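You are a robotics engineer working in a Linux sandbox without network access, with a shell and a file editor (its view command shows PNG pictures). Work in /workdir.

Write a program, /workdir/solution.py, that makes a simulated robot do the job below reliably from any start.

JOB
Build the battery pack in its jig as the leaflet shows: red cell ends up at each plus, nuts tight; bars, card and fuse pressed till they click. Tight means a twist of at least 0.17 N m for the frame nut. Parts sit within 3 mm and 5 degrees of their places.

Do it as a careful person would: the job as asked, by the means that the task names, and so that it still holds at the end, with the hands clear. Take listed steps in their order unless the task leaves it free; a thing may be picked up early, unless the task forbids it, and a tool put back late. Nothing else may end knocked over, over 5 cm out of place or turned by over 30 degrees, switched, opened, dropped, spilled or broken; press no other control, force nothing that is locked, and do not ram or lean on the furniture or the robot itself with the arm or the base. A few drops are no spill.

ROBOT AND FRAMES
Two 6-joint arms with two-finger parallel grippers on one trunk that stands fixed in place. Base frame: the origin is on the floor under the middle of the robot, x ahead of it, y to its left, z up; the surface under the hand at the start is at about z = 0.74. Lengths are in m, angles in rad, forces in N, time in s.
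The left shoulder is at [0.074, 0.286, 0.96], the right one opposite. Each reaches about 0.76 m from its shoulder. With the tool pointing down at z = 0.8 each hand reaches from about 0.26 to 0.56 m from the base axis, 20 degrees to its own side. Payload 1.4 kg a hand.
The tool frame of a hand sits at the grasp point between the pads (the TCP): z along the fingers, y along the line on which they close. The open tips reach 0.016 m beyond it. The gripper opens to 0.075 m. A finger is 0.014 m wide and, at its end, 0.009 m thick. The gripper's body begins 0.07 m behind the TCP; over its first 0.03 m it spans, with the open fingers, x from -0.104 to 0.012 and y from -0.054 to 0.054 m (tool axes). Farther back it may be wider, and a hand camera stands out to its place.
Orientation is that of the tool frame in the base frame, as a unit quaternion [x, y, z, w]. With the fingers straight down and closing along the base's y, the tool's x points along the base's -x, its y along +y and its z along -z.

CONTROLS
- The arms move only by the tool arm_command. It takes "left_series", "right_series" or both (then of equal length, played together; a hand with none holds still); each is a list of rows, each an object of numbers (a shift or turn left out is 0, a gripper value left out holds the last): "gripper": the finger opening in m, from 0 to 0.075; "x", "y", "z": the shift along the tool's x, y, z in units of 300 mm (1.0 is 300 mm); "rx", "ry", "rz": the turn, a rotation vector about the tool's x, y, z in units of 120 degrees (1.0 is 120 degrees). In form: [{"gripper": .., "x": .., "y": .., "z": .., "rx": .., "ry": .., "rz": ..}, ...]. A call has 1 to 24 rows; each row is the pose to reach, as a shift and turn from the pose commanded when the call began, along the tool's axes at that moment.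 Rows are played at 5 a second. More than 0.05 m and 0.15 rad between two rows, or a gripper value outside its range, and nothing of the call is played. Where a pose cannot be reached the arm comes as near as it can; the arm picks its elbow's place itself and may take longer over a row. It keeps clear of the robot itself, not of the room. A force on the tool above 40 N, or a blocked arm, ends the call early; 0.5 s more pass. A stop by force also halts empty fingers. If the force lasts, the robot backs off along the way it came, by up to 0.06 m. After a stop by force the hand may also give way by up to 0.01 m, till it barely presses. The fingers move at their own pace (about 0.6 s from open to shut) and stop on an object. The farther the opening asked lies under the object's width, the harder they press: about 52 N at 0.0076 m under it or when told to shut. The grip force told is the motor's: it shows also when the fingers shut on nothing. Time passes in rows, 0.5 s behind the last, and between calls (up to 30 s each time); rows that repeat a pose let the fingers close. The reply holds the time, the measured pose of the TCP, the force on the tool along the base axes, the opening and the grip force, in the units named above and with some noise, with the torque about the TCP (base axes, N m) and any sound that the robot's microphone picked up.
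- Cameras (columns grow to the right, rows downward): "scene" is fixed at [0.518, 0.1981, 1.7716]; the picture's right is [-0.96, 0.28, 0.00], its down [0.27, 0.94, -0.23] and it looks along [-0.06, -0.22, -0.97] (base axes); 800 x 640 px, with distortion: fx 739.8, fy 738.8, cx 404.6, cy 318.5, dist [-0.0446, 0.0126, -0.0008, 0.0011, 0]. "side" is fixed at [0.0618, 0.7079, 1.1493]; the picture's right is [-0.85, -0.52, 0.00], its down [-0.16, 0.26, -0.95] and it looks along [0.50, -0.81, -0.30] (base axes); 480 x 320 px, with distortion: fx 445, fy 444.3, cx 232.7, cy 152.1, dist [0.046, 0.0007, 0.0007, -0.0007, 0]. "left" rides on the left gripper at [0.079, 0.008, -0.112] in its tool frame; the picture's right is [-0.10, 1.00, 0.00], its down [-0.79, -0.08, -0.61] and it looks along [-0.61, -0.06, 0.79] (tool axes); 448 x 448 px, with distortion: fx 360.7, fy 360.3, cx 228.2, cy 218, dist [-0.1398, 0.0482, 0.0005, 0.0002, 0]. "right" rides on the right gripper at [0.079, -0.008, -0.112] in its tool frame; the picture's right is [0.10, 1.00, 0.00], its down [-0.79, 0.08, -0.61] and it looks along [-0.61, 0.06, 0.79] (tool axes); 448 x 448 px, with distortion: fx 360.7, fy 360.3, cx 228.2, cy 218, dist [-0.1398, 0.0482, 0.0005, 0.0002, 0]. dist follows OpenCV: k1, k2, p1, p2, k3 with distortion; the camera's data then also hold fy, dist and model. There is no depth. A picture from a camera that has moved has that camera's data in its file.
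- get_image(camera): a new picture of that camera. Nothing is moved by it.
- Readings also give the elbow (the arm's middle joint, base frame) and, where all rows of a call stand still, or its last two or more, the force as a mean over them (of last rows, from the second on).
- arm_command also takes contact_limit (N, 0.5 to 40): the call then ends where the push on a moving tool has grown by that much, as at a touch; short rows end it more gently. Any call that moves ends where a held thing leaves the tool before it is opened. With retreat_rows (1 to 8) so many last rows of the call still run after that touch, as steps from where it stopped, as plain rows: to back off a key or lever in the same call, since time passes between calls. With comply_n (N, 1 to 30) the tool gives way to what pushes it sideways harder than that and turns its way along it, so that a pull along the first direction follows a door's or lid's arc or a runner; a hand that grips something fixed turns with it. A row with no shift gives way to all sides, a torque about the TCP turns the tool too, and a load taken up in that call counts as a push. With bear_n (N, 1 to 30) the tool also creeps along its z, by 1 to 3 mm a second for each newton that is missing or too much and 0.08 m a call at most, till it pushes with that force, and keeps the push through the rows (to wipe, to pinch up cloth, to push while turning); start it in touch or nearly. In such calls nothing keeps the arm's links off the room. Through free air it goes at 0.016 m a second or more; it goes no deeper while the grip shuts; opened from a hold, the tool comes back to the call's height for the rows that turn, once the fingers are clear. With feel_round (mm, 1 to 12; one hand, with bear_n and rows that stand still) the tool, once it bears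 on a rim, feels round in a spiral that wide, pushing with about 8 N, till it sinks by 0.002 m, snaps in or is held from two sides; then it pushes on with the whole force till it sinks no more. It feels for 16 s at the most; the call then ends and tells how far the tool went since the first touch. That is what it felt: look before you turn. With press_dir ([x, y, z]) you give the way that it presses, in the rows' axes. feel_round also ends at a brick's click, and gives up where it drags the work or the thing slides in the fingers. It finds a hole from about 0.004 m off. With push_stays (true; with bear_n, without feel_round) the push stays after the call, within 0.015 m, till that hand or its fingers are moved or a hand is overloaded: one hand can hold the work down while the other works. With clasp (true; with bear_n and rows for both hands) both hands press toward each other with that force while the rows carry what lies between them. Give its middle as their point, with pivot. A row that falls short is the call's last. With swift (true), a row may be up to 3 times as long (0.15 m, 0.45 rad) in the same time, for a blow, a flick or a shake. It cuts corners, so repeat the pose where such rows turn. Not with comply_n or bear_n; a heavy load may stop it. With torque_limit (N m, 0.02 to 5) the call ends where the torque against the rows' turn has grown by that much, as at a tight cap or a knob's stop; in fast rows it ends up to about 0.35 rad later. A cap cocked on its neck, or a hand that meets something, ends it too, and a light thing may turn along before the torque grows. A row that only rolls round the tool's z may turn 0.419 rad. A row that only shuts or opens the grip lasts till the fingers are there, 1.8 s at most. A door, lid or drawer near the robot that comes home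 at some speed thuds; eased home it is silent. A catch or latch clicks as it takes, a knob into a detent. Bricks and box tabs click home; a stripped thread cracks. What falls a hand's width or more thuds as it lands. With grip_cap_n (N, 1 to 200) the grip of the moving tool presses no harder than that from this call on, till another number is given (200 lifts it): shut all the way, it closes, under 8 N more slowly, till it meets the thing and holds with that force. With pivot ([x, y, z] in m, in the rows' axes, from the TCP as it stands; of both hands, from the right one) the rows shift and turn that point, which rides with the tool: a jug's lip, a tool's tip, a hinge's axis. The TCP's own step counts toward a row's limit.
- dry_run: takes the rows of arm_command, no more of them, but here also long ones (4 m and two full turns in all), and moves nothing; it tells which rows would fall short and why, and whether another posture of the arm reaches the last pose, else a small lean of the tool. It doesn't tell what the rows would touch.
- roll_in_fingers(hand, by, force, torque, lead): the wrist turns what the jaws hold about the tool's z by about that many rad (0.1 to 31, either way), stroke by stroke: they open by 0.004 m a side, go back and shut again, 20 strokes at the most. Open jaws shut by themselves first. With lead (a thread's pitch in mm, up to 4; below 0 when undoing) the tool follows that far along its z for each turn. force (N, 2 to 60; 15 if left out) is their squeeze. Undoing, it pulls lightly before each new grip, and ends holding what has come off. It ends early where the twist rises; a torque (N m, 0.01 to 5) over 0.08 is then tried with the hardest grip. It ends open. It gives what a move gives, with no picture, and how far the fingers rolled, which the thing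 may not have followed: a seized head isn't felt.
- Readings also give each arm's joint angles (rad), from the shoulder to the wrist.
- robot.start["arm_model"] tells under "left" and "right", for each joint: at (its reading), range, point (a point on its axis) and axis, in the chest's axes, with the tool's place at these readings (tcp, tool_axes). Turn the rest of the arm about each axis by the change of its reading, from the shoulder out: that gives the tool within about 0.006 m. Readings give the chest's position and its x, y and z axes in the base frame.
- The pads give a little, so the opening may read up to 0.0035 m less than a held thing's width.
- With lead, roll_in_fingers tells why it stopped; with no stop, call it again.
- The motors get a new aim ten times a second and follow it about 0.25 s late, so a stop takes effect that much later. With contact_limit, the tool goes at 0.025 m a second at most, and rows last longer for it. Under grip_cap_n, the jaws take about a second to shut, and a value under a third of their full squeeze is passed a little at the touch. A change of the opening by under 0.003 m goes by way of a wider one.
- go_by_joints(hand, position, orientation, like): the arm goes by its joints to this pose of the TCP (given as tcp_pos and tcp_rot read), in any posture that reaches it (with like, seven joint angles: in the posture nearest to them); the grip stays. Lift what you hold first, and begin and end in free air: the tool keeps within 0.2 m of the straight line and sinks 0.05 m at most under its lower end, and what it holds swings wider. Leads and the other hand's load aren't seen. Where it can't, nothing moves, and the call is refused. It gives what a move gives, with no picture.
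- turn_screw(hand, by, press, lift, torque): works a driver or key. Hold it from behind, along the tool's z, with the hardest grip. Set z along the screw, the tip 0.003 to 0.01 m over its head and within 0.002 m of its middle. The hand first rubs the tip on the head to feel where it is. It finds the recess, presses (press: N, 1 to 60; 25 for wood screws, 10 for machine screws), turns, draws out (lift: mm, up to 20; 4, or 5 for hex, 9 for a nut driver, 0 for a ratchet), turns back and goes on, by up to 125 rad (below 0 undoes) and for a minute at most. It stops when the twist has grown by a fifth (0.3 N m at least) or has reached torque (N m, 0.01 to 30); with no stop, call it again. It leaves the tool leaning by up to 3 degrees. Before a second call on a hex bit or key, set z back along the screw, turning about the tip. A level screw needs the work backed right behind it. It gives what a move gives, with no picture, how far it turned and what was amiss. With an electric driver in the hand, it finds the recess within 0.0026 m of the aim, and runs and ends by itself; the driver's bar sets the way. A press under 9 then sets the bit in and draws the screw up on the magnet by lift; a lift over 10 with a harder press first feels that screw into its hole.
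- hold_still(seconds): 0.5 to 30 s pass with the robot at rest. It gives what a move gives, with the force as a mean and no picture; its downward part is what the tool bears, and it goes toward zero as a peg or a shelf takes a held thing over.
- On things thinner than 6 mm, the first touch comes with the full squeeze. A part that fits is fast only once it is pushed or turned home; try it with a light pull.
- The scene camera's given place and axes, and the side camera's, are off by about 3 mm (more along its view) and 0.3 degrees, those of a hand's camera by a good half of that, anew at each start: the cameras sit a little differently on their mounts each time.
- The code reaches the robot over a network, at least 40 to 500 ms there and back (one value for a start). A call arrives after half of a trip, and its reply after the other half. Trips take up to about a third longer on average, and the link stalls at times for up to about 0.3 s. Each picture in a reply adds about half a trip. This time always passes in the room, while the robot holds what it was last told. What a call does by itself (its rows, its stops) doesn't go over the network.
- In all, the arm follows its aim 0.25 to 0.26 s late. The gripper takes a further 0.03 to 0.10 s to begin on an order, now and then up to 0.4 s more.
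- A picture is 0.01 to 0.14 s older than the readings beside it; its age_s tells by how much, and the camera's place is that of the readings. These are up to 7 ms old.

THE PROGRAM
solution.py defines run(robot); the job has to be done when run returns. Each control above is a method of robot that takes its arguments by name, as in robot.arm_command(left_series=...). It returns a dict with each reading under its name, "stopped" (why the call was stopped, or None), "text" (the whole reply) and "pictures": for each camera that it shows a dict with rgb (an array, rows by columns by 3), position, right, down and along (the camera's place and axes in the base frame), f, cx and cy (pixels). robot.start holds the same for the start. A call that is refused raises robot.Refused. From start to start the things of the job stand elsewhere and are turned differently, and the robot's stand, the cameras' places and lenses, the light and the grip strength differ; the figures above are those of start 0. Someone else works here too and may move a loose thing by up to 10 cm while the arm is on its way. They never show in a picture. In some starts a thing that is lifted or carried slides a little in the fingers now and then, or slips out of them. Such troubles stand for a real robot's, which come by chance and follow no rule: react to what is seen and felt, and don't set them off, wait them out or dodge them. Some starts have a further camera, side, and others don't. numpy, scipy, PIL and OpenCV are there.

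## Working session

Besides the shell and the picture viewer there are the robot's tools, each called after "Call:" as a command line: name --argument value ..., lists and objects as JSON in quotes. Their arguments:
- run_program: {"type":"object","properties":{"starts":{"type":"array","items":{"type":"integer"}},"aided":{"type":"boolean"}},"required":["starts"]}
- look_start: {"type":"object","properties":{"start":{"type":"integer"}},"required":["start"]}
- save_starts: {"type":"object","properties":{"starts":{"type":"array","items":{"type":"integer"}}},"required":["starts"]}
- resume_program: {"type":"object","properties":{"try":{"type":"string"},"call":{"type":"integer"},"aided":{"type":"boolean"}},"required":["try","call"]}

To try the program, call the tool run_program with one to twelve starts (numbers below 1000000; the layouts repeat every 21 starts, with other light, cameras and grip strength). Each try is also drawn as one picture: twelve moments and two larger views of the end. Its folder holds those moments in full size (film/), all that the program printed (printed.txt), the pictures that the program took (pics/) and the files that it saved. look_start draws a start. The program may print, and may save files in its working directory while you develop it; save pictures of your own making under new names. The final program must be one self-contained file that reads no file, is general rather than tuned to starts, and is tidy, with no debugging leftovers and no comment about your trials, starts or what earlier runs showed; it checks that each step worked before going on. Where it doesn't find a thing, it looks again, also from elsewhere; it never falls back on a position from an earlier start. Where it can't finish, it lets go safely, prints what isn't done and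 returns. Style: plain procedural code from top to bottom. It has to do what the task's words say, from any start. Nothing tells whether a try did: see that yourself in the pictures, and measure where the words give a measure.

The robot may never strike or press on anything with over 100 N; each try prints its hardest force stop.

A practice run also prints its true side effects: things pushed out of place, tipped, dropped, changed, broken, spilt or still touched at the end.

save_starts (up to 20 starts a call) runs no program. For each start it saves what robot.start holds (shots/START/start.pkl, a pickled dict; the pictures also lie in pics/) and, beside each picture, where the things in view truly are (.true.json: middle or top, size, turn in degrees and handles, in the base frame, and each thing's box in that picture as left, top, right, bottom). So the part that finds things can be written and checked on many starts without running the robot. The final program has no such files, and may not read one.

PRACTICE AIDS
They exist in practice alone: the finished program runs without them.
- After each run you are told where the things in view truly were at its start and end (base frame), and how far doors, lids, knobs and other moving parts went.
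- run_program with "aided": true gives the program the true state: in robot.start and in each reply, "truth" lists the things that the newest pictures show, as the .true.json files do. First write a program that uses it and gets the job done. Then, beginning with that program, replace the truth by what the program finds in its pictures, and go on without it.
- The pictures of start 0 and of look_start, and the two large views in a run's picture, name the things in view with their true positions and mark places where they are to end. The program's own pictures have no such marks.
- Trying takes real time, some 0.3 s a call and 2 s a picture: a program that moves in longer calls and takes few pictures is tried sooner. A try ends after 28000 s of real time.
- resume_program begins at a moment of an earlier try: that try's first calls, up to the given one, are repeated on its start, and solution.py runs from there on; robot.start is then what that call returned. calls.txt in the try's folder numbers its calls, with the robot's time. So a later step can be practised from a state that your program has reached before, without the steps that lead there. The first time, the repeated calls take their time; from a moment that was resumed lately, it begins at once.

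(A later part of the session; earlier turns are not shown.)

```bash
cd /workdir; cat src/c_filter.py src/d_vision.py
```

```text
# ---------------------------------------------------------------- the arms

# A finger as it looks: cross-sections in the tool frame, with the far edge x, the thickness and z, and its outline.
FINGER = [(-4.6, 2.5, 15.3), (-17.8, 5.2, 0.7), (-29, 7.4, -12.3), (-55, 18.7, -39.5), (-94, 25, -55), (-94, 28, -63)]
FINGER_OUTLINE = np.array([(-41.1, 1.7, -25.2), (-17.8, 0.1, 0.7), (-4.6, 0.1, 15.2), (5.3, 0.2, 15.4),
                           (6.5, 2.4, 14.8), (6.1, 3.7, 9.5), (6.3, 7.4, -12.3), (6.5, 18.7, -39.5)])
# A finger as it touches things: a stack of blocks, each from which x to which, how thick, and from which z to which.
TIP = 16
FINGER_BLOCKS = [((-7, 7), 9, (5, TIP)), ((-31, 7), 9, (-11, 5)), ((-49, 12), 17.5, (-32.5, -11)),
                 ((-78, 12), 22, (-46.5, -32.5)), ((-104, 12), 28, (-70, -46.5))]
# The hand's body, motor, boom and camera, each as eight corners.
BODY = [lattice((-102, 10), (-54, 54), (-100, -68)), lattice((-84, -10), (-33, 33), (-205, -100)),
        lattice((-10, 79), (-14, 14), (-129, -115)), apply(pose((79, 0, -112), (0, -0.66, 0)), lattice((-12, 12), (-21, 21), (-23, 0)))]


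def hand_blocks(gap):
    """The pieces of a hand as it looks, each as eight corners in the tool frame."""
    blocks = []
    for side in BOTH:
        cuts = [lattice((x, 6.4), side * (gap / 2 + np.array([0, thick])), [z]) for x, thick, z in FINGER]
        blocks += [np.vstack(pair) for pair in zip(cuts, cuts[1:])]
    return blocks + [lattice((-98, 8), (-54, 54), (-100, -63))] + BODY[1:]


def link_moves(arm, joints):
    """How each link is moved from its place in the arm's model, for one or many sets of joint angles."""
    links = [np.eye(4)]
    for axis, point, angles in zip(arm.axes, arm.points, np.moveaxis(joints - arm.at, -1, 0)[..., None, None]):
        twist = np.vstack([np.c_[np.cross(np.eye(3), axis), np.cross(point, axis)], np.zeros(4)])
        links.append(links[-1] @ (np.eye(4) + np.sin(angles) * twist + (1 - np.cos(angles)) * (twist @ twist)))
    return links


def tool_at(arm, joints):
    return link_moves(arm, joints)[-1] @ arm.tool


def motions_at(arm, joints):
    """The motion that each joint gives the tool, column by column."""
    return np.transpose([adjoint(link) @ np.r_[np.cross(point, axis), axis]
                         for link, axis, point in zip(link_moves(arm, joints), arm.axes, arm.points)])


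def bends(arm, tools):
    """The angles between the links that bring the tool to each of these poses."""
    shoulder, upper, fore, neck = arm.links
    x, y, height = np.moveaxis(tools[..., :3, :3] @ arm.wrist + tools[..., :3, 3] - arm.foot, -1, 0)
    swing = np.arctan2(y, x)
    cos, sin = np.cos(swing)[..., None], np.sin(swing)[..., None]
    outward = cos * tools[..., 0, :3] + sin * tools[..., 1, :3]
    sideways = cos * tools[..., 1, :3] - sin * tools[..., 0, :3]
    lean = np.arctan2(outward[..., 2], -tools[..., 2, 2])
    hinge = np.cos(lean)[..., None] * outward + np.sin(lean)[..., None] * tools[..., 2, :3]
    out, up = np.hypot(x, y) - shoulder - neck * np.sin(lean), height + neck * np.cos(lean)
    elbow = np.arccos(np.clip((out ** 2 + up ** 2 - upper ** 2 - fore ** 2) / (2 * upper * fore), -1, 1))
    lift = np.arctan2(out, up) - np.arctan2(fore * np.sin(elbow), upper + fore * np.cos(elbow))
    return np.stack([swing, lift, elbow, np.pi - lean - lift - elbow, np.arcsin(np.clip(sideways[..., 2], -1, 1)),
                     np.arctan2(hinge[..., 1], -hinge[..., 0])], -1)


def joints_for(arm, tools):
    return arm.at + arm.signs * (bends(arm, tools) - arm.bends)


def read_pose(reply, name):
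    return pose(1000 * np.array(reply[name + "_tcp_pos"]), Rotation.from_quat(reply[name + "_tcp_rot"]).as_rotvec())


def camera_pose(picture):
    return pose_of_axes([picture["right"], picture["down"], picture["along"]], 1000 * np.array(picture["position"]))


def add_arm(name, side, start):
    model = start["arm_model"][name]
    used = [i for i, axis in enumerate(model["axis"]) if any(axis)]
    chest = pose_of_axes(start["chest axes"], 1000 * np.array(start["chest position"]))
    axes = np.array(model["axis"])[used] @ chest[:3, :3].T
    points = apply(chest, 1000 * np.array(model["point"])[used])
    tool = chest @ pose_of_axes(model["tool_axes"], 1000 * np.array(model["tcp"]))
    wrist = points[5] + axes[5] * ((points[4] - points[5]) @ axes[5])
    arm = Record(name=name, kind="arm", side=side, axes=axes / length(axes)[:, None], points=points, tool=tool,
                 at=np.array(model["at"])[used], limits=np.array(model["range"])[used].T,
                 foot=np.r_[points[0, :2], points[1, 2]], wrist=apply(np.linalg.inv(tool), wrist),
                 links=(length((points[1] - points[0])[:2]), *length(np.diff([*points[1:4], wrist], axis=0))),
                 read=read_pose(start, name), gap=1000 * start[name + "_finger_gap"], slot=new_slot(18), held=None,
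                 failures=[])
    arm.bends = bends(arm, tool)
    arm.signs = np.sign(np.diag(bends(arm, tool_at(arm, arm.at + 0.01 * np.eye(6))) - arm.bends))
    usual = pointing_down((400, side * 100, 820))
    arm.usual = joints_for(arm, usual)
    world.spread[arm.slot, arm.slot] = np.diag(np.repeat([0.045, 0.012, PLAY], 6) ** 2)
    arm.base = add_node(None, pose(arm.foot), [25] * 3 + [0.02] * 3)
    arm.mount = np.linalg.inv(arm.read) @ camera_pose(start["pictures"][name])
    arm.camera = add_node(arm, arm.mount, [2] * 3 + [0.004] * 3, balance=None)
    slope = (np.linalg.inv(adjoint(usual)) @ locate_hand(arm, usual)[1])[:3]
    correct(slope, np.zeros(3), 8.0 ** 2 * np.eye(3), 1e3 * np.eye(3))
    return arm


# ---------------------------------------------------------------- the filter
# A node is a pose on a parent: the table, a hand or another part. An arm has an offset, a gain
# and some play at each joint, which tell where its hand truly is when it is read somewhere.

STATES = 192
PLAY = 0.003


def new_slot(size):
    world.used += size
    return slice(world.used - size, world.used)


def add_node(parent, local, doubt, kind="node", **fields):
    node = Record(slot=new_slot(6), kind=kind, **fields)
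    world.nodes.append(node)
    settle(node, parent, local, doubt)
    return node


def settle(node, parent, local, doubt, about=None):
    """Puts a node on a parent anew, forgetting what was known of it."""
    node.parent, node.local = parent, local
    world.spread[node.slot] = world.spread[:, node.slot] = 0
    loosen(node, doubt, about)


def loosen(node, doubt, about=None):
    """Adds doubt along and round the parent's axes, about a point that is given in them."""
    if about is None:
        about = apply(node.local, node.shape.middle if hasattr(node, "shape") else np.zeros(3))
    root = adjoint(np.linalg.inv(node.local) @ pose(about)) * doubt
    root[5] *= not is_round(node.kind)
    world.spread[node.slot, node.slot] += root @ root.T


def locate_hand(arm, read):
    joints = joints_for(arm, read)
    zero, gain, play = world.state[arm.slot].reshape(3, 6)
    truly = joints + zero + gain * (joints - arm.usual) + play
    base, slope = locate(arm.base)
    base, motions = base @ pose(-arm.foot), motions_at(arm, truly)
    slope[:, arm.slot] = adjoint(base) @ np.hstack([motions, motions * (joints - arm.usual), motions])
    return base @ tool_at(arm, truly), slope


def locate(node):
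    """A node's pose in the base frame, and how it moves with the filter's states."""
    if node is None:
        return np.eye(4), np.zeros((6, STATES))
    if node.kind == "arm":
        return locate_hand(node, node.read)
    place, slope = locate(node.parent)
    place = place @ node.local
    slope[:, node.slot] += adjoint(place)
    return place, slope


def where(node):
    return locate(node)[0]


def joints_to_reach(arm, targets):
    """The joint angles that the arm reads when its hand is truly at each of these poses."""
    zero, gain, play = world.state[arm.slot].reshape(3, 6)
    joints = joints_for(arm, pose(arm.foot) @ np.linalg.inv(arm.base.local) @ targets)
    return (joints - zero - play + gain * arm.usual) / (1 + gain)


def reading_for(arm, target):
    return tool_at(arm, joints_to_reach(arm, target))


def unsettle(arm, keep=0.3, size=1.7 * PLAY):
    """Forgets how the play in the joints lies, all but a share; a change of the load calls for this."""
    play = slice(arm.slot.stop - 6, arm.slot.stop)
    world.state[play] *= keep
    world.spread[play] *= keep
    world.spread[:, play] *= keep
    world.spread[play, play] += (1 - keep ** 2) * size ** 2 * np.eye(6)


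def note_pose(arm, read):
    """Takes a new reading. The play in the joints is the less known the farther they have moved."""
    keep = np.exp(-np.abs(joints_for(arm, read) - joints_for(arm, arm.read)).max() / 0.25)
    unsettle(arm, keep, PLAY)
    arm.read = read


def correct(slope, found, floor, weight):
    """Takes in a best fit that was found with the prior slope . spread . slope' + floor and this information."""
    link = world.spread @ slope.T
    prior = slope @ link + floor
    world.state += link @ np.linalg.solve(prior, found)
    world.spread -= link @ np.linalg.solve(np.eye(len(found)) + weight @ prior, weight) @ link.T
    world.spread = (world.spread + world.spread.T) / 2
    for node in world.nodes:
        node.local = moved(node.local, world.state[node.slot])
        world.state[node.slot] = 0


# ---------------------------------------------------------------- pictures

def project(shot, points):
    """Pixels of points that are given in the camera's axes."""
    depth = np.maximum(points[..., 2], 5)
    x, y = points[..., 0] / depth, points[..., 1] / depth
    k1, k2, p1, p2, k3 = shot.dist
    r2 = np.minimum(x * x + y * y, 1.5)
    scale = 1 + r2 * (k1 + r2 * (k2 + r2 * k3))
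    bent = [x * scale + 2 * p1 * x * y + p2 * (r2 + 2 * x * x), y * scale + p1 * (r2 + 2 * y * y) + 2 * p2 * x * y]
    return np.stack(bent, -1) * shot.focus + shot.centre


def pixels_of(shot, points):
    return project(shot, apply(np.linalg.inv(where(shot.camera)), points))


def sample(image, pixels, outside=0):
    """The image at a grid of pixels (rows by columns by 2)."""
    return cv2.remap(image, np.float32(pixels), None, cv2.INTER_LINEAR, borderValue=(outside,) * 4)


def blur(image, width):
    return cv2.GaussianBlur(image, (0, 0), width)


def fill(mask, pixels, value=1):
    cv2.fillConvexPoly(mask, cv2.convexHull(np.int32(np.round(np.clip(pixels, -9999, 9999)))), value)


def tint_of(rgb):
    """Red against green, and yellow against blue, whatever the brightness."""
    red, green, blue = np.moveaxis(rgb, -1, 0)
    return np.stack([red - green, (red + green) / 2 - blue], -1) / (rgb.mean(-1, keepdims=True) + 12)


def gradients(rgb):
    smooth = blur(rgb, 0.6)
    return [cv2.Sobel(smooth, cv2.CV_32F, dx, 1 - dx, ksize=1) / 2 for dx in (1, 0)]


def edge_field(rgb):
    """Each pixel's edge as a vector at twice its angle, near 1 long where it is clear."""
    gx, gy = gradients(rgb)
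    xx, yy, xy = (gx * gx).sum(2), (gy * gy).sum(2), (gx * gy).sum(2)
    faint = (0.05 * blur(rgb.mean(2), 2) + 3) ** 2
    return np.dstack([xx - yy, 2 * xy]) / (xx + yy + faint)[..., None]


def robot_mask(shot):
    """Where the robot hides the view."""
    mask = np.zeros(shot.rgb.shape[:2], np.uint8)
    for arm in world.arms:
        if shot.camera is arm.camera:
            for block in hand_blocks(arm.gap)[:-3]:
                fill(mask, project(shot, apply(np.linalg.inv(arm.camera.local), block)))
        elif shot.camera is world.scene:
            hand, joints = where(arm), bends(arm, arm.read)
            for block in hand_blocks(arm.gap):
                fill(mask, pixels_of(shot, apply(hand, block + 8 * np.sign(block - block.mean(0)))))
            leans = np.cumsum(np.r_[0, joints[1:4]]) + (np.pi / 2, 0, 0, 0)
            links = np.c_[np.outer(np.sin(leans), (np.cos(joints[0]), np.sin(joints[0]))), np.cos(leans)]
            knots = arm.foot + np.cumsum(links * np.array(arm.links)[:, None], 0)
            for ends in zip(knots, knots[1:]):
                fill(mask, pixels_of(shot, np.vstack([end + 50 * lattice(BOTH, BOTH, BOTH) for end in ends])))
    return cv2.dilate(mask, np.ones((7, 7), np.uint8))


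def white_balance(shot):
    """The gains that give the table, which is the greenest of the wide surfaces, its usual colour."""
    pixels = pixels_of(shot, lattice(np.arange(330, 630, 5), np.arange(-300, 300, 5), [table_level()]))[None]
    colours = sample(blur(shot.rgb, 1), pixels)[sample(shot.mask, pixels, 1) == 0]
    redness = tint_of(colours)[:, 0]
    gains = TABLE_RGB / np.median(colours[redness <= np.percentile(redness, 30)], 0)
    return np.float32(gains / gains.mean())


def develop(picture, camera):
    """Works out from a picture all that the fits need."""
    rgb = np.float32(picture["rgb"])
    shot = Record(camera=camera, rgb=rgb, dist=picture.get("dist", np.zeros(5)), gradients=gradients(rgb),
                  focus=np.array([picture["f"], picture.get("fy", picture["f"])]),
                  centre=np.array([picture["cx"], picture["cy"]]), field=edge_field(rgb), likeness={})
    shot.mask = robot_mask(shot)
    if camera.balance is None:
        camera.balance = white_balance(shot)
    shot.tint = tint_of(blur(rgb, 0.7) * camera.balance)
    shot.glare = blur(np.float32(np.sort(rgb, 2)[..., 1] > 235), 0.7)
    return shot


def colour_map(shot, index):
    """From 0 to 1: how like a colour each pixel is."""
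    if index not in shot.likeness:
        line, width, washed = list(COLOURS.values())[index]
        likeness = washed * shot.glare
        for start, end in np.float32([line[:-1], line[1:]]).transpose(1, 0, 2):
            share = np.clip((shot.tint - start) @ (end - start) / length(end - start) ** 2, 0, 1)[..., None]
            likeness = np.maximum(likeness, np.exp(-0.5 * (length(shot.tint - start - share * (end - start)) / width) ** 2))
        shot.likeness[index] = likeness
    return shot.likeness[index]


# ---------------------------------------------------------------- fitting parts to a picture

def is_hidden(eye, points, blockers):
    """Which points lie behind a solid of one of these (shape, pose) pairs."""
    hidden = np.zeros(len(points), bool)
    rays = (points - eye) / length(points - eye)[:, None]
    for shape, place in blockers:
        middle = apply(place, shape.middle) - eye
        near = np.flatnonzero(middle @ middle - (rays @ middle) ** 2 < shape.radius ** 2)
        if not len(near):
            continue
        start = apply(np.linalg.inv(place), eye)
        ray = (points[near] - eye) @ place[:3, :3] + 1e-9
        for solid in shape.solids:
            a, b = (solid.low + 0.3 - start) / ray, (solid.high - 0.3 - start) / ray
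            enter, leave = np.minimum(a, b).max(1), np.maximum(a, b).min(1)
            if solid.round:
                away, radius = start[:2] - (solid.low + solid.high)[:2] / 2, (solid.high - solid.low)[0] / 2 - 0.3
                square, dot = (ray[:, :2] ** 2).sum(1), ray[:, :2] @ away
                half = np.sqrt(np.maximum(dot ** 2 - square * (away @ away - radius ** 2), 0))
                enter, leave = np.maximum(enter, (-dot - half) / square), np.minimum(leave, (half - dot) / square)
            hidden[near] |= np.maximum(enter, 0) < np.minimum(leave, 1)
    return hidden


def facing_edges(shape, place, eye):
    """The edge samples of a shape that face the eye, as rows of point and direction."""
    toward = apply(np.linalg.inv(place), eye) - shape.edges[:, :3]
    a, b = ((toward * shape.edges[:, k:k + 3]).sum(1) > 0 for k in (6, 9))
    rows = shape.edges[np.where(shape.edges[:, 12] > 0, a != b, a | b)]
    return np.c_[apply(place, rows[:, :3]), rows[:, 3:6] @ place[:3, :3].T]


def in_sight(shot, camera, subjects, blockers):
    """The edge samples and colour probes of these (shape, pose) pairs that a camera at this pose sees."""
    edges, probes, colours, eye = [], [], [], camera[:3, 3]
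    for shape, place in subjects:
        edges.append(facing_edges(shape, place, eye))
        toward = apply(np.linalg.inv(place), eye) - shape.probes[:, :3]
        facing = np.flatnonzero((toward * shape.probes[:, 3:]).sum(1) > 0.4 * length(toward))
        facing = facing[np.random.default_rng(0).permutation(len(facing))[:150]]
        probes.append(apply(place, shape.probes[facing, :3]))
        colours.append(shape.colours[facing])
    edges, probes, colours = np.vstack(edges), np.vstack(probes), np.concatenate(colours)
    points = np.vstack([edges[:, :3], probes])
    local = apply(np.linalg.inv(camera), points)
    pixels = project(shot, local)
    seen = (length(local[:, :2]) < 1.1 * local[:, 2]) & (sample(shot.mask, pixels[None], 1)[0] == 0)
    seen &= ((pixels > 4) & (pixels < np.array(shot.mask.shape[::-1]) - 5)).all(1)
    seen[seen] = ~is_hidden(eye, points[seen], blockers)
    on_edge, on_face = seen[:len(edges)], seen[len(edges):]
    return Record(edges=edges[on_edge], probes=probes[on_face], colours=colours[on_face], share=on_edge.mean())


def flow(shot, view, points):
    """The pixels of points, and how they move with a small motion of the frame they are given in."""
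    pixels = project(shot, apply(view, points))
    shifts = np.stack([project(shot, apply(view, points + 0.01 * e)) - pixels for e in np.eye(3)], -1) / 0.01
    return pixels, np.concatenate([shifts, np.cross(points[:, None], shifts)], -1)


def edge_flow(shot, view, edges):
    """As flow, with each sample's normal and length in the picture."""
    pixels, slopes = flow(shot, view, edges[:, :3])
    along = np.einsum("nij,nj->ni", slopes[..., :3], edges[:, 3:])
    size = length(along) + 1e-9
    return pixels, slopes, along[:, ::-1] * (1, -1) / size[:, None], size


def rough_search(shot, view, sight, prior):
    """The motion within the prior that best lays the model over the picture's edges and colours."""
    pixels, slopes, normals, size = edge_flow(shot, view, sight.edges[::len(sight.edges) // 250 + 1])
    doubled = np.float32(np.c_[normals[:, 0] ** 2 - normals[:, 1] ** 2, 2 * normals.prod(1)] * size[:, None] / size.sum())
    every = len(sight.probes) // 80 + 1
    spots, spot_slopes = flow(shot, view, sight.probes[::every])
    colours = sight.colours[::every]
    root = np.linalg.cholesky(prior)
    _, widths, modes = np.linalg.svd((slopes @ root).reshape(-1, 6) / np.sqrt(len(pixels)), full_matrices=False)
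    modes, best, reach = root @ modes.T / widths, np.zeros(6), 3 * widths
    while reach[0] > 1.6:
        step = 1.5
        while np.prod(2 * (reach // step) + 1) > 5000:
            step *= 1.15
        tries = best + lattice(*[np.arange(-n, n + 1) * step for n in reach // step])
        motions = np.float32(tries @ modes.T)
        moved_pixels = (motions @ np.float32(slopes).reshape(-1, 6).T).reshape(len(tries), -1, 2) + np.float32(pixels)
        score = sample(blur(shot.field, 0.5 * step), moved_pixels).reshape(len(tries), -1) @ doubled.ravel()
        score *= max(1, step / 2.5)
        for colour in set(colours):
            moved_spots = spots[colours == colour] + np.einsum("nij,tj->tni", spot_slopes[colours == colour], motions)
            score += 0.5 * sample(colour_map(shot, colour), moved_spots).sum(1) / len(spots)
        best = tries[np.argmax(score - 0.006 * ((tries / widths) ** 2).sum(1))]
        reach = np.minimum(reach, step if step > 1.5 else 0)
    return modes @ best


def nearest_edges(shot, pixels, normals, reach):
    """How far along its normal each sample finds an edge in the picture, and how clear that is (0 to 1)."""
    steps = np.arange(-reach - 0.5, reach + 0.6, 0.5)
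    line = pixels[:, None] + normals[:, None] * steps[:, None]
    aside = (normals[:, ::-1] * (1, -1))[:, None]
    gx, gy = (sum(sample(image, line + k * aside) for k in (-1, 0, 1)) / 3 for image in shot.gradients)
    nx, ny = normals.T[:, :, None, None]
    across, along = length(gx * nx + gy * ny), length(gx * ny - gy * nx)
    faint = 0.02 * sample(shot.rgb, line).mean((1, 2))[:, None] + 2
    inner = across[:, 1:-1]
    peak = (inner >= across[:, :-2]) & (inner > across[:, 2:]) & (inner > faint) & (inner > 1.5 * along[:, 1:-1])
    merit = peak * np.sqrt(np.minimum(inner, 30)) * np.exp(-(steps[1:-1] / reach) ** 2)
    best = merit.argmax(1) + 1
    a, b, c = (across[np.arange(len(pixels)), best + k] for k in (-1, 0, 1))
    clarity = (merit.max(1) > 0) * np.minimum(0.4 * b / faint[:, 0], 1)
    return steps[best] + 0.25 * (a - c) / np.minimum(a - 2 * b + c, -1e-6), clarity


def fine_search(shot, view, edges, prior, motion):
    """Draws the model's edges onto the picture's: the motion, its information and the share that fits."""
    stiffness = np.linalg.inv(prior)
    for reach in (3, 2.5, 2):
        pixels, slopes, normals, size = edge_flow(shot, moved(view, motion), edges)
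        misses, found = nearest_edges(shot, pixels, normals, reach)
        rows, worth, step = np.einsum("ni,nij->nj", normals, slopes), np.minimum(size, 6) / 3, np.zeros(6)
        for _ in range(4):
            weights = worth * found / (1 + ((misses - rows @ step) * 2.5 / reach) ** 2) ** 2
            weight = rows.T @ (rows * weights[:, None])
            step = np.linalg.solve(weight + stiffness, rows.T @ (weights * misses) - stiffness @ motion)
        motion = motion + step
    return motion, weight, np.average(found * (np.abs(misses - rows @ step) < 1), weights=worth)


def colour_match(shot, view, sight):
    """From 0 to 1: how well the colours agree, away from the blurred edges. The worst colour counts most."""
    spots, outline = project(shot, apply(view, sight.probes)), project(shot, apply(view, sight.edges[:, :3]))
    clear = np.minimum(length(spots[:, None] - outline).min(1) / 2.5, 1) ** 2 + 1e-6
    matches, weights = [0.5], [0.5]
    for colour in set(sight.colours):
        own = sight.colours == colour
        likeness = sample(colour_map(shot, colour), spots[None, own])[0]
        matches.append(np.average(np.r_[likeness, 0.5], weights=np.r_[clear[own], 0.5]))
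        weights.append(min(clear[own].sum(), 12))
    return 1 / np.average(1 / (np.array(matches) + 0.2), weights=weights) - 0.2


def fit(shot, subjects, blockers, prior):
    """Fits (shape, pose) pairs to a picture as one body. The motion is given in the first one's frame."""
    into = np.linalg.inv(subjects[0][1])
    subjects, blockers = ([(shape, into @ place) for shape, place in pairs] for pairs in (subjects, blockers))
    camera = into @ where(shot.camera)
    view = np.linalg.inv(camera)
    sight = in_sight(shot, camera, subjects, subjects + blockers)
    if len(sight.edges) < 15:
        return None
    motion = rough_search(shot, view, sight, prior)
    sight = in_sight(shot, np.linalg.inv(moved(view, motion)), subjects, subjects + blockers)
    if len(sight.edges) < 15:
        return None
    motion, weight, support = fine_search(shot, view, sight.edges, prior, motion)
    colour = colour_match(shot, moved(view, motion), sight)
    return Record(motion=motion, weight=weight, support=support, colour=colour, share=sight.share,
                  quality=support + 0.6 * colour)


def relative_slope(node, camera):
    """How a node moves against the camera, in its own axes, with the filter's states."""
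    place, slope = locate(node)
    return np.linalg.inv(adjoint(place)) @ (slope - locate(camera)[1])


def known(*left_out):
    return [thing for thing in world.things if thing.found and not any(thing is other for other in left_out)]


def placed(things):
    return [(thing.shape, where(thing)) for thing in things]
```

```bash
cd /workdir; cat src/e_find.py
```

```text
# ---------------------------------------------------------------- following the parts

def verdict(result):
    """True if a fit shows its part, False if the part is clearly not there, None if it cannot tell."""
    if result is None or result.share < 0.15:
        return None
    if result.support > 0.4 and result.colour > 0.25 and result.quality > 0.8:
        return True
    return False if result.share > 0.4 and (result.quality < 0.6 or result.support < 0.35) else None


def picture_floor(shot, thing):
    """What one picture cannot tell about a part, however many edges agree: its distance most of all,
    and its tilt where it is flat and seen face on."""
    ray = apply(np.linalg.inv(where(thing)), where(shot.camera)[:3, 3]) - thing.shape.middle
    pixel, along = length(ray) / shot.focus[0], ray / length(ray)
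    root = np.zeros((6, 10))
    root[:, :6] = np.diag(pixel * np.repeat([0.2, 0.3 / thing.shape.radius], 3))
    root[:3, 6] = ray * 0.3 * pixel / thing.shape.radius
    root[3:, 7:] = (np.eye(3) - np.outer(along, along)) * 1.5 * pixel / np.ptp(np.vstack(thing.shape.corners) @ along)
    root = adjoint(pose(thing.shape.middle)) @ root
    return root @ root.T


def fit_part(shot, thing):
    slope, floor = relative_slope(thing, shot.camera), picture_floor(shot, thing)
    result = fit(shot, placed([thing]), placed(known(thing)), slope @ world.spread @ slope.T + floor)
    if result is not None:
        result.slope, result.floor = slope, floor
    return result


def track(shot, thing):
    """Fits one part and, if it is seen, takes the fit in."""
    result = thing.result = fit_part(shot, thing)
    if verdict(result):
        correct(result.slope, result.motion, result.floor, result.weight)
    return verdict(result)


def calibrate_camera(shot, arm):
    """Finds where a hand's camera sits from the outline of the fingers."""
    edges = np.array([np.r_[start + part * (end - start), (end - start) * 1.5 / length(end - start)]
                      for side in BOTH for line in [(FINGER_OUTLINE + (0, arm.gap / 2, 0)) * (1, side, 1)]
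                      for start, end in zip(line, line[1:]) for part in evenly(0, 1, 1.5 / length(end - start))])
    slope, floor = relative_slope(arm, arm.camera), np.diag([0.2, 0.2, 0.4, 0.002, 0.002, 0.002]) ** 2
    view, prior = np.linalg.inv(arm.camera.local), slope @ world.spread @ slope.T + floor
    motion = rough_search(shot, view, Record(edges=edges, probes=np.zeros((0, 3)), colours=np.zeros(0)), prior)
    motion, weight, support = fine_search(shot, view, edges, prior, motion)
    if support > 0.5:
        correct(slope, motion, floor, weight)
        shot.mask = robot_mask(shot)


def align(shot):
    """Finds roughly where the camera is, if that is in doubt, from all that stands on the table."""
    things = [thing for thing in known() if thing.parent.kind != "arm"]
    if not things:
        return
    slope, floor = relative_slope(things[0], shot.camera), np.diag(np.repeat([1.5, 0.006], 3) ** 2)
    prior = slope @ world.spread @ slope.T
    result = fit(shot, placed(things), [], prior + floor) if np.trace(prior[:3, :3]) > 4 ** 2 else None
    if result is not None and result.support > 0.35:
        correct(slope, result.motion, floor, result.weight)


# ---------------------------------------------------------------- the table from above

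CELL = 2
MAP_X, MAP_Y = np.arange(100, 950, CELL), np.arange(-650, 650, CELL)


def map_index(points):
    """The row and column of the table's maps at these points."""
    return (points[..., :2] - np.float32((MAP_X[0], MAP_Y[0]))) / CELL


def table_level():
    return world.table.local[2, 3]


def plan_view(shot, height):
    """For each cell of the maps, the pixel that shows it if it lies so high above the table."""
    points = lattice(MAP_X, MAP_Y, [table_level() + height]).reshape(len(MAP_X), len(MAP_Y), 3)
    local = apply(np.linalg.inv(where(shot.camera)), points)
    return np.where((length(local[..., :2]) < 1.1 * local[..., 2])[..., None], project(shot, local), -9)


def silhouettes(shot, things, margin):
    mask = np.zeros_like(shot.mask)
    view = np.linalg.inv(where(shot.camera))
    for shape, place in placed(things):
        for corners in shape.corners:
            local = apply(view @ place, corners)
            if (length(local[:, :2]) < 1.2 * local[:, 2]).any():
                fill(mask, project(shot, local))
    return cv2.dilate(mask, np.ones((2 * margin + 1,) * 2, np.uint8))


def survey_table(shot):
    """Maps the table top, and the heights of what stands on it and is not a part of the job."""
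    pixels = plan_view(shot, 0)
    in_view = sample(shot.mask, pixels, 1) == 0
    bare = in_view & (length(blur(sample(shot.tint, pixels), 1) - tint_of(TABLE_RGB)) < 0.075)
    square = np.ones((3, 3), np.uint8)
    bare = cv2.morphologyEx(np.uint8(bare), cv2.MORPH_OPEN, square)
    if world.top is None:
        _, labels, sizes, _ = cv2.connectedComponentsWithStats(bare)
        world.top = np.zeros_like(bare)
        for label in np.flatnonzero(sizes[1:, 4] > 0.1 * sizes[1:, 4].max()) + 1:
            world.top[labels == label] = 1
        fill(world.top, np.argwhere(world.top)[:, ::-1])
    behind = np.cumsum(cv2.erode(world.top, square, iterations=10), 0) > 0
    strange = behind & in_view & (bare == 0) & (sample(silhouettes(shot, known(), 3), pixels) == 0)
    _, labels, sizes, _ = cv2.connectedComponentsWithStats(cv2.morphologyEx(np.uint8(strange), cv2.MORPH_OPEN, square))
    large = np.uint8((labels > 0) & (sizes[labels, 4] * CELL ** 2 > 15000))
    large = cv2.morphologyEx(large, cv2.MORPH_OPEN, square, iterations=10)
    shadow = cv2.morphologyEx(np.maximum.accumulate(large, 0), cv2.MORPH_CLOSE, np.ones((1, 31), np.uint8))
    ramp = LEAFLET_SLOPE * CELL * np.cumsum(shadow, 0)
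    heights = np.maximum(ramp, np.where((labels > 0) & (shadow == 0), STRANGER_HEIGHT, 0))
    world.strangers = np.float32(np.where(in_view, heights, np.maximum(ramp, world.strangers)))
    world.leaflets = cv2.morphologyEx(large, cv2.MORPH_OPEN, square, iterations=15) | (ramp > 80)


LEAFLET_SLOPE = 1.9
STRANGER_HEIGHT = 70


def height_map(things):
    """How high these parts reach above the table, cell by cell."""
    heights = np.zeros((len(MAP_X), len(MAP_Y)), np.float32)
    blocks = [apply(place, corners) for shape, place in placed(things) for corners in shape.corners]
    for block in sorted(blocks, key=lambda corners: corners[:, 2].max()):
        fill(heights, map_index(block)[:, ::-1], float(block[:, 2].max() - table_level()))
    return heights


def map_cells(points):
    cells = np.int32(map_index(points) + 0.5)
    return np.clip(cells[..., 0], 0, len(MAP_X) - 1), np.clip(cells[..., 1], 0, len(MAP_Y) - 1)


# ---------------------------------------------------------------- finding a part anew

ON_END, ON_BACK, ON_FACE, ON_HEAD = (0, 0, 0), (0, 90, 0), (0, -90, 0), (180, 0, 0)
FIXED = ("jig", "cell rack", "card rack")
# The ways in which each kind may lie, the usual one first.
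RESTS = {kind: [ON_END] for kind in SOLIDS} | {"fuse": [ON_BACK], "card": [ON_BACK, ON_FACE]}
RESTS |= {kind: [ON_END, ON_BACK] for kind in SOLIDS if kind.endswith("cell")}
RESTS |= {kind: [ON_END, ON_BACK, ON_HEAD, (0, 40, 0)] for kind in SOLIDS if kind.endswith("bar")}
RESTS["nut"] = [ON_END, ON_BACK, ON_HEAD, (0, 50, 0)]
RESTS["frame"] = [ON_END, ON_BACK, ON_FACE]


def is_ground(thing):
    """Tells if other parts may have come to lie on this one."""
    return thing.kind in FIXED or thing.parent.kind == "jig"


def resting(shape, turn):
    """The pose of a part that is turned so (in degrees), with its middle over the origin and lying on z = 0."""
    place = pose(turn=np.array(turn) * DEG)
    low = min(apply(place, corners)[:, 2].min() for corners in shape.corners)
    return pose((*-apply(place, shape.middle)[:2], -low)) @ place


def stencil(shape, rest):
    """A part from straight above: its level, its edges and colours at about that level, and a ring round it."""
    eye = np.array([0.0, 0.0, 1e5])
    edges = facing_edges(shape, rest, eye)
    edges = edges[~is_hidden(eye, edges[:, :3], [(shape, rest)]) & (length(edges[:, 3:5]) > 0.1)]
    level = np.median(edges[:, 2])
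    probes = apply(rest, shape.probes[:, :3])
    upward = (shape.probes[:, 3:] @ rest[2, :3] > 0.4) & (np.abs(probes[:, 2] - level) < 9)
    upward &= ~is_hidden(eye, probes, [(shape, rest)])
    hull = cv2.convexHull(np.float32(apply(rest, np.vstack(shape.corners))[:, :2]))
    around = lattice(*[np.arange(low - 7, high + 7, 2.0) for low, high in zip(hull.min(0)[0], hull.max(0)[0])])
    ring = around[[2.5 < -cv2.pointPolygonTest(hull, tuple(point), True) < 7 for point in around]]
    return level, edges[np.abs(edges[:, 2] - level) < 4], probes[upward, :2], shape.colours[upward], ring


def stencil_score(image, points, weights):
    """The weighted sum of the image at these points round each cell."""
    cells = np.int32(np.round(points / CELL))
    half = np.abs(cells).max(0)
    kernel = np.zeros(2 * half + 1, np.float32)
    np.add.at(kernel, tuple((cells + half).T), weights)
    return cv2.filter2D(image, -1, kernel, borderType=cv2.BORDER_CONSTANT)


def likely_places(shot, thing, rest, count):
    """The poses in which a part that rests so is most like what the picture shows."""
    level, edges, probes, colours, ring = stencil(thing.shape, rest)
    pixels = plan_view(shot, level)
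    taken = silhouettes(shot, [other for other in known(thing) if not is_ground(other) or thing.kind in FIXED], 0)
    free = sample(shot.mask | taken, pixels, 1) == 0
    allowed = free & (cv2.dilate(world.top, np.ones((9, 9), np.uint8)) > 0) & (world.leaflets == 0)
    if not allowed.any():
        return []
    window = tuple(slice(max(0, k.min() - 20), k.max() + 20) for k in np.nonzero(allowed))
    pixels, free, allowed = pixels[window], free[window], allowed[window]
    field = [blur(layer * free, 0.8) for layer in cv2.split(edge_field(sample(shot.rgb, pixels)))]
    maps = {colour: sample(colour_map(shot, colour), pixels) * free for colour in set(colours)}
    main = np.bincount(colours, minlength=1).argmax()
    span = np.pi / 2 if thing.kind in FIXED else np.pi
    yaws = [0] if is_round(thing.kind) and abs(rest[2, 2]) > 0.9 else evenly(-span, span, max(6 / thing.shape.radius, 6 * DEG))
    best, best_yaw = np.full(free.shape, -1, np.float32), np.zeros(free.shape)
    for yaw in yaws:
        turn = pose(turn=(0, 0, yaw))[:2, :2].T
        size, angle = length(edges[:, 3:5]), 2 * (np.arctan2(edges[:, 4], edges[:, 3]) + yaw)
        score = sum(stencil_score(layer, edges[:, :2] @ turn, wave * size / size.sum())
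                    for layer, wave in zip(field, (np.cos(angle), -np.sin(angle))))
        for colour, image in maps.items():
            points = probes[colours == colour]
            weights = np.full(len(points), (0.25 + 0.25 * (colour == main) * len(maps)) / len(points) / len(maps))
            if colour == main:
                points, weights = np.vstack([points, ring]), np.r_[weights, np.full(len(ring), -0.3 / len(ring))]
            score += stencil_score(image, points @ turn, weights)
        best_yaw[score > best] = yaw
        best = np.maximum(best, score)
    best[~allowed] = -1
    places = []
    for _ in range(count):
        row, column = np.unravel_index(best.argmax(), best.shape)
        at = (MAP_X[window[0]][row], MAP_Y[window[1]][column], table_level())
        places.append((pose(at, (0, 0, best_yaw[row, column])) @ rest, level))
        cv2.circle(best, (int(column), int(row)), 6, -1, -1)
    return places


def homes_of(thing):
    """The places in the racks where such a part may stand, each with a head start for how likely it is."""
    if thing.kind.endswith("cell"):
        return [("cell rack", pose((x, y, 4)), 0.1) for x, y in RACK_HOLES]
    if thing.kind == "card":
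        return [("card rack", pose((-25, 0, 4.3), (0, 0, yaw)) @ pose(turn=(0, 0.05, 0)), head_start)
                for yaw, head_start in ((0, 0.1), (np.pi, -0.2))]
    return [("card rack", pose((x, 0, 5.9)), 0.1) for x in (29.3, -25) if thing.kind == "fuse"]


def first(kind):
    return next(thing for thing in world.things if thing.kind == kind)


def on_ground(shape, place, ground, eye):
    """Lifts and tips a pose on the table till the part lies on whatever is under it, and looks the same to the eye."""
    middle = apply(place, shape.middle)
    points = apply(place, shape.edges[:, :3])
    points -= 2 * np.sign(points - middle) * (1, 1, 0)
    sunk = ground[map_cells(points)] + table_level() - points[:, 2]
    lift, *slope = linprog((1, 0, 0), -np.c_[np.ones(len(points)), (points - middle)[:, :2]], -sunk,
                           bounds=[(0, None), (-0.7, 0.7), (-0.7, 0.7)]).x
    ray = (eye - middle) / (eye - middle)[2]
    return pose(middle + lift * ray, (slope[1], -slope[0], 0)) @ pose(-middle) @ place if lift > 1.5 else None


def guesses(shot, thing, turns):
    """Where a part may be, as (parent, pose on it, doubt, head start)."""
    if thing.found and thing.not_at:
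        yield thing.parent, thing.local, [1, 1, 0.5, 0.01, 0.01, 0.03], 0.02
    for kind, local, head_start in homes_of(thing):
        rack = first(kind)
        if rack.found and all(length(offset(where(rack) @ local, where(other))[:3]) > 8 for other in known(thing, rack)):
            yield rack, local, [0.8, 0.8, 0.3, 0.02, 0.03, 0.02], head_start
    for seat in world.seats:
        if seat.part is thing:
            yield first(seat.base), raised(seat.local, 2), [1, 1, 2, 0.02, 0.02, 0.02], 0
    eye, onto_table = where(shot.camera)[:3, 3], np.linalg.inv(where(world.table))
    ground = height_map([other for other in known(thing) if thing.not_at or is_ground(other)])
    for turn in turns:
        for place, level in likely_places(shot, thing, resting(thing.shape, turn), 6):
            remote = 0.15 * (first("jig").found and abs(place[1, 3] - where(first("jig"))[1, 3]) > 420)
            height, ray = float(ground[map_cells(apply(place, thing.shape.middle))]), eye - place[:3, 3] - (0, 0, level)
            local = onto_table @ pose(ray * height / ray[2]) @ place
            yield world.table, local, [2, 2, 0.05, 0.001, 0.001, 0.1], -0.1 * (height > 0) - remote
            if thing.not_at:
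                propped = on_ground(thing.shape, place, ground, eye)
                if propped is not None:
                    yield world.table, onto_table @ propped, [2, 2, 2, 0.06, 0.06, 0.1], -0.07 - remote
                if shot.camera is not world.scene:
                    yield world.table, raised(local, 4), [4, 4, 4, 0.12, 0.12, 0.1], -0.2 - remote


def is_possible(shot, thing, place):
    """A part cannot reach into another one. From afar, it is not taken to be where a near look missed it."""
    points = apply(place, (thing.shape.probes[:, :3] + thing.shape.middle) / 2)
    if shot.camera is world.scene and any(length(points.mean(0) - spot) < 12 for spot in thing.not_at):
        return False
    return all(is_inside(solid, apply(np.linalg.inv(where(other)), points), 0).mean() < 0.15
               for other in known(thing, thing.parent) for solid in other.shape.solids)


def search(shot, thing, turns, least):
    """Looks for a part all over a picture, in each of these ways of resting. If in vain, it stays as it was."""
    before, spread, results = (thing.parent, thing.local), world.spread.copy(), []
    for parent, local, doubt, head_start in guesses(shot, thing, turns):
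        settle(thing, parent, local, doubt)
        result = fit_part(shot, thing)
        if verdict(result) and result.share > 0.25 and is_possible(shot, thing, moved(where(thing), result.motion)):
            results.append((result.quality + head_start, parent, local, doubt, result))
    world.last = sorted(results, key=lambda entry: -entry[0])
    quality, parent, local, doubt = max(results, key=lambda entry: entry[0], default=[0] * 4)[:4]
    if quality > least:
        settle(thing, parent, max(local @ symmetries(thing.kind), key=lambda equal: np.vdot(equal[:3, :3], before[1][:3, :3])), doubt)
        thing.found = thing.seen = bool(track(shot, thing))
    else:
        (thing.parent, thing.local), world.spread = before, spread
```

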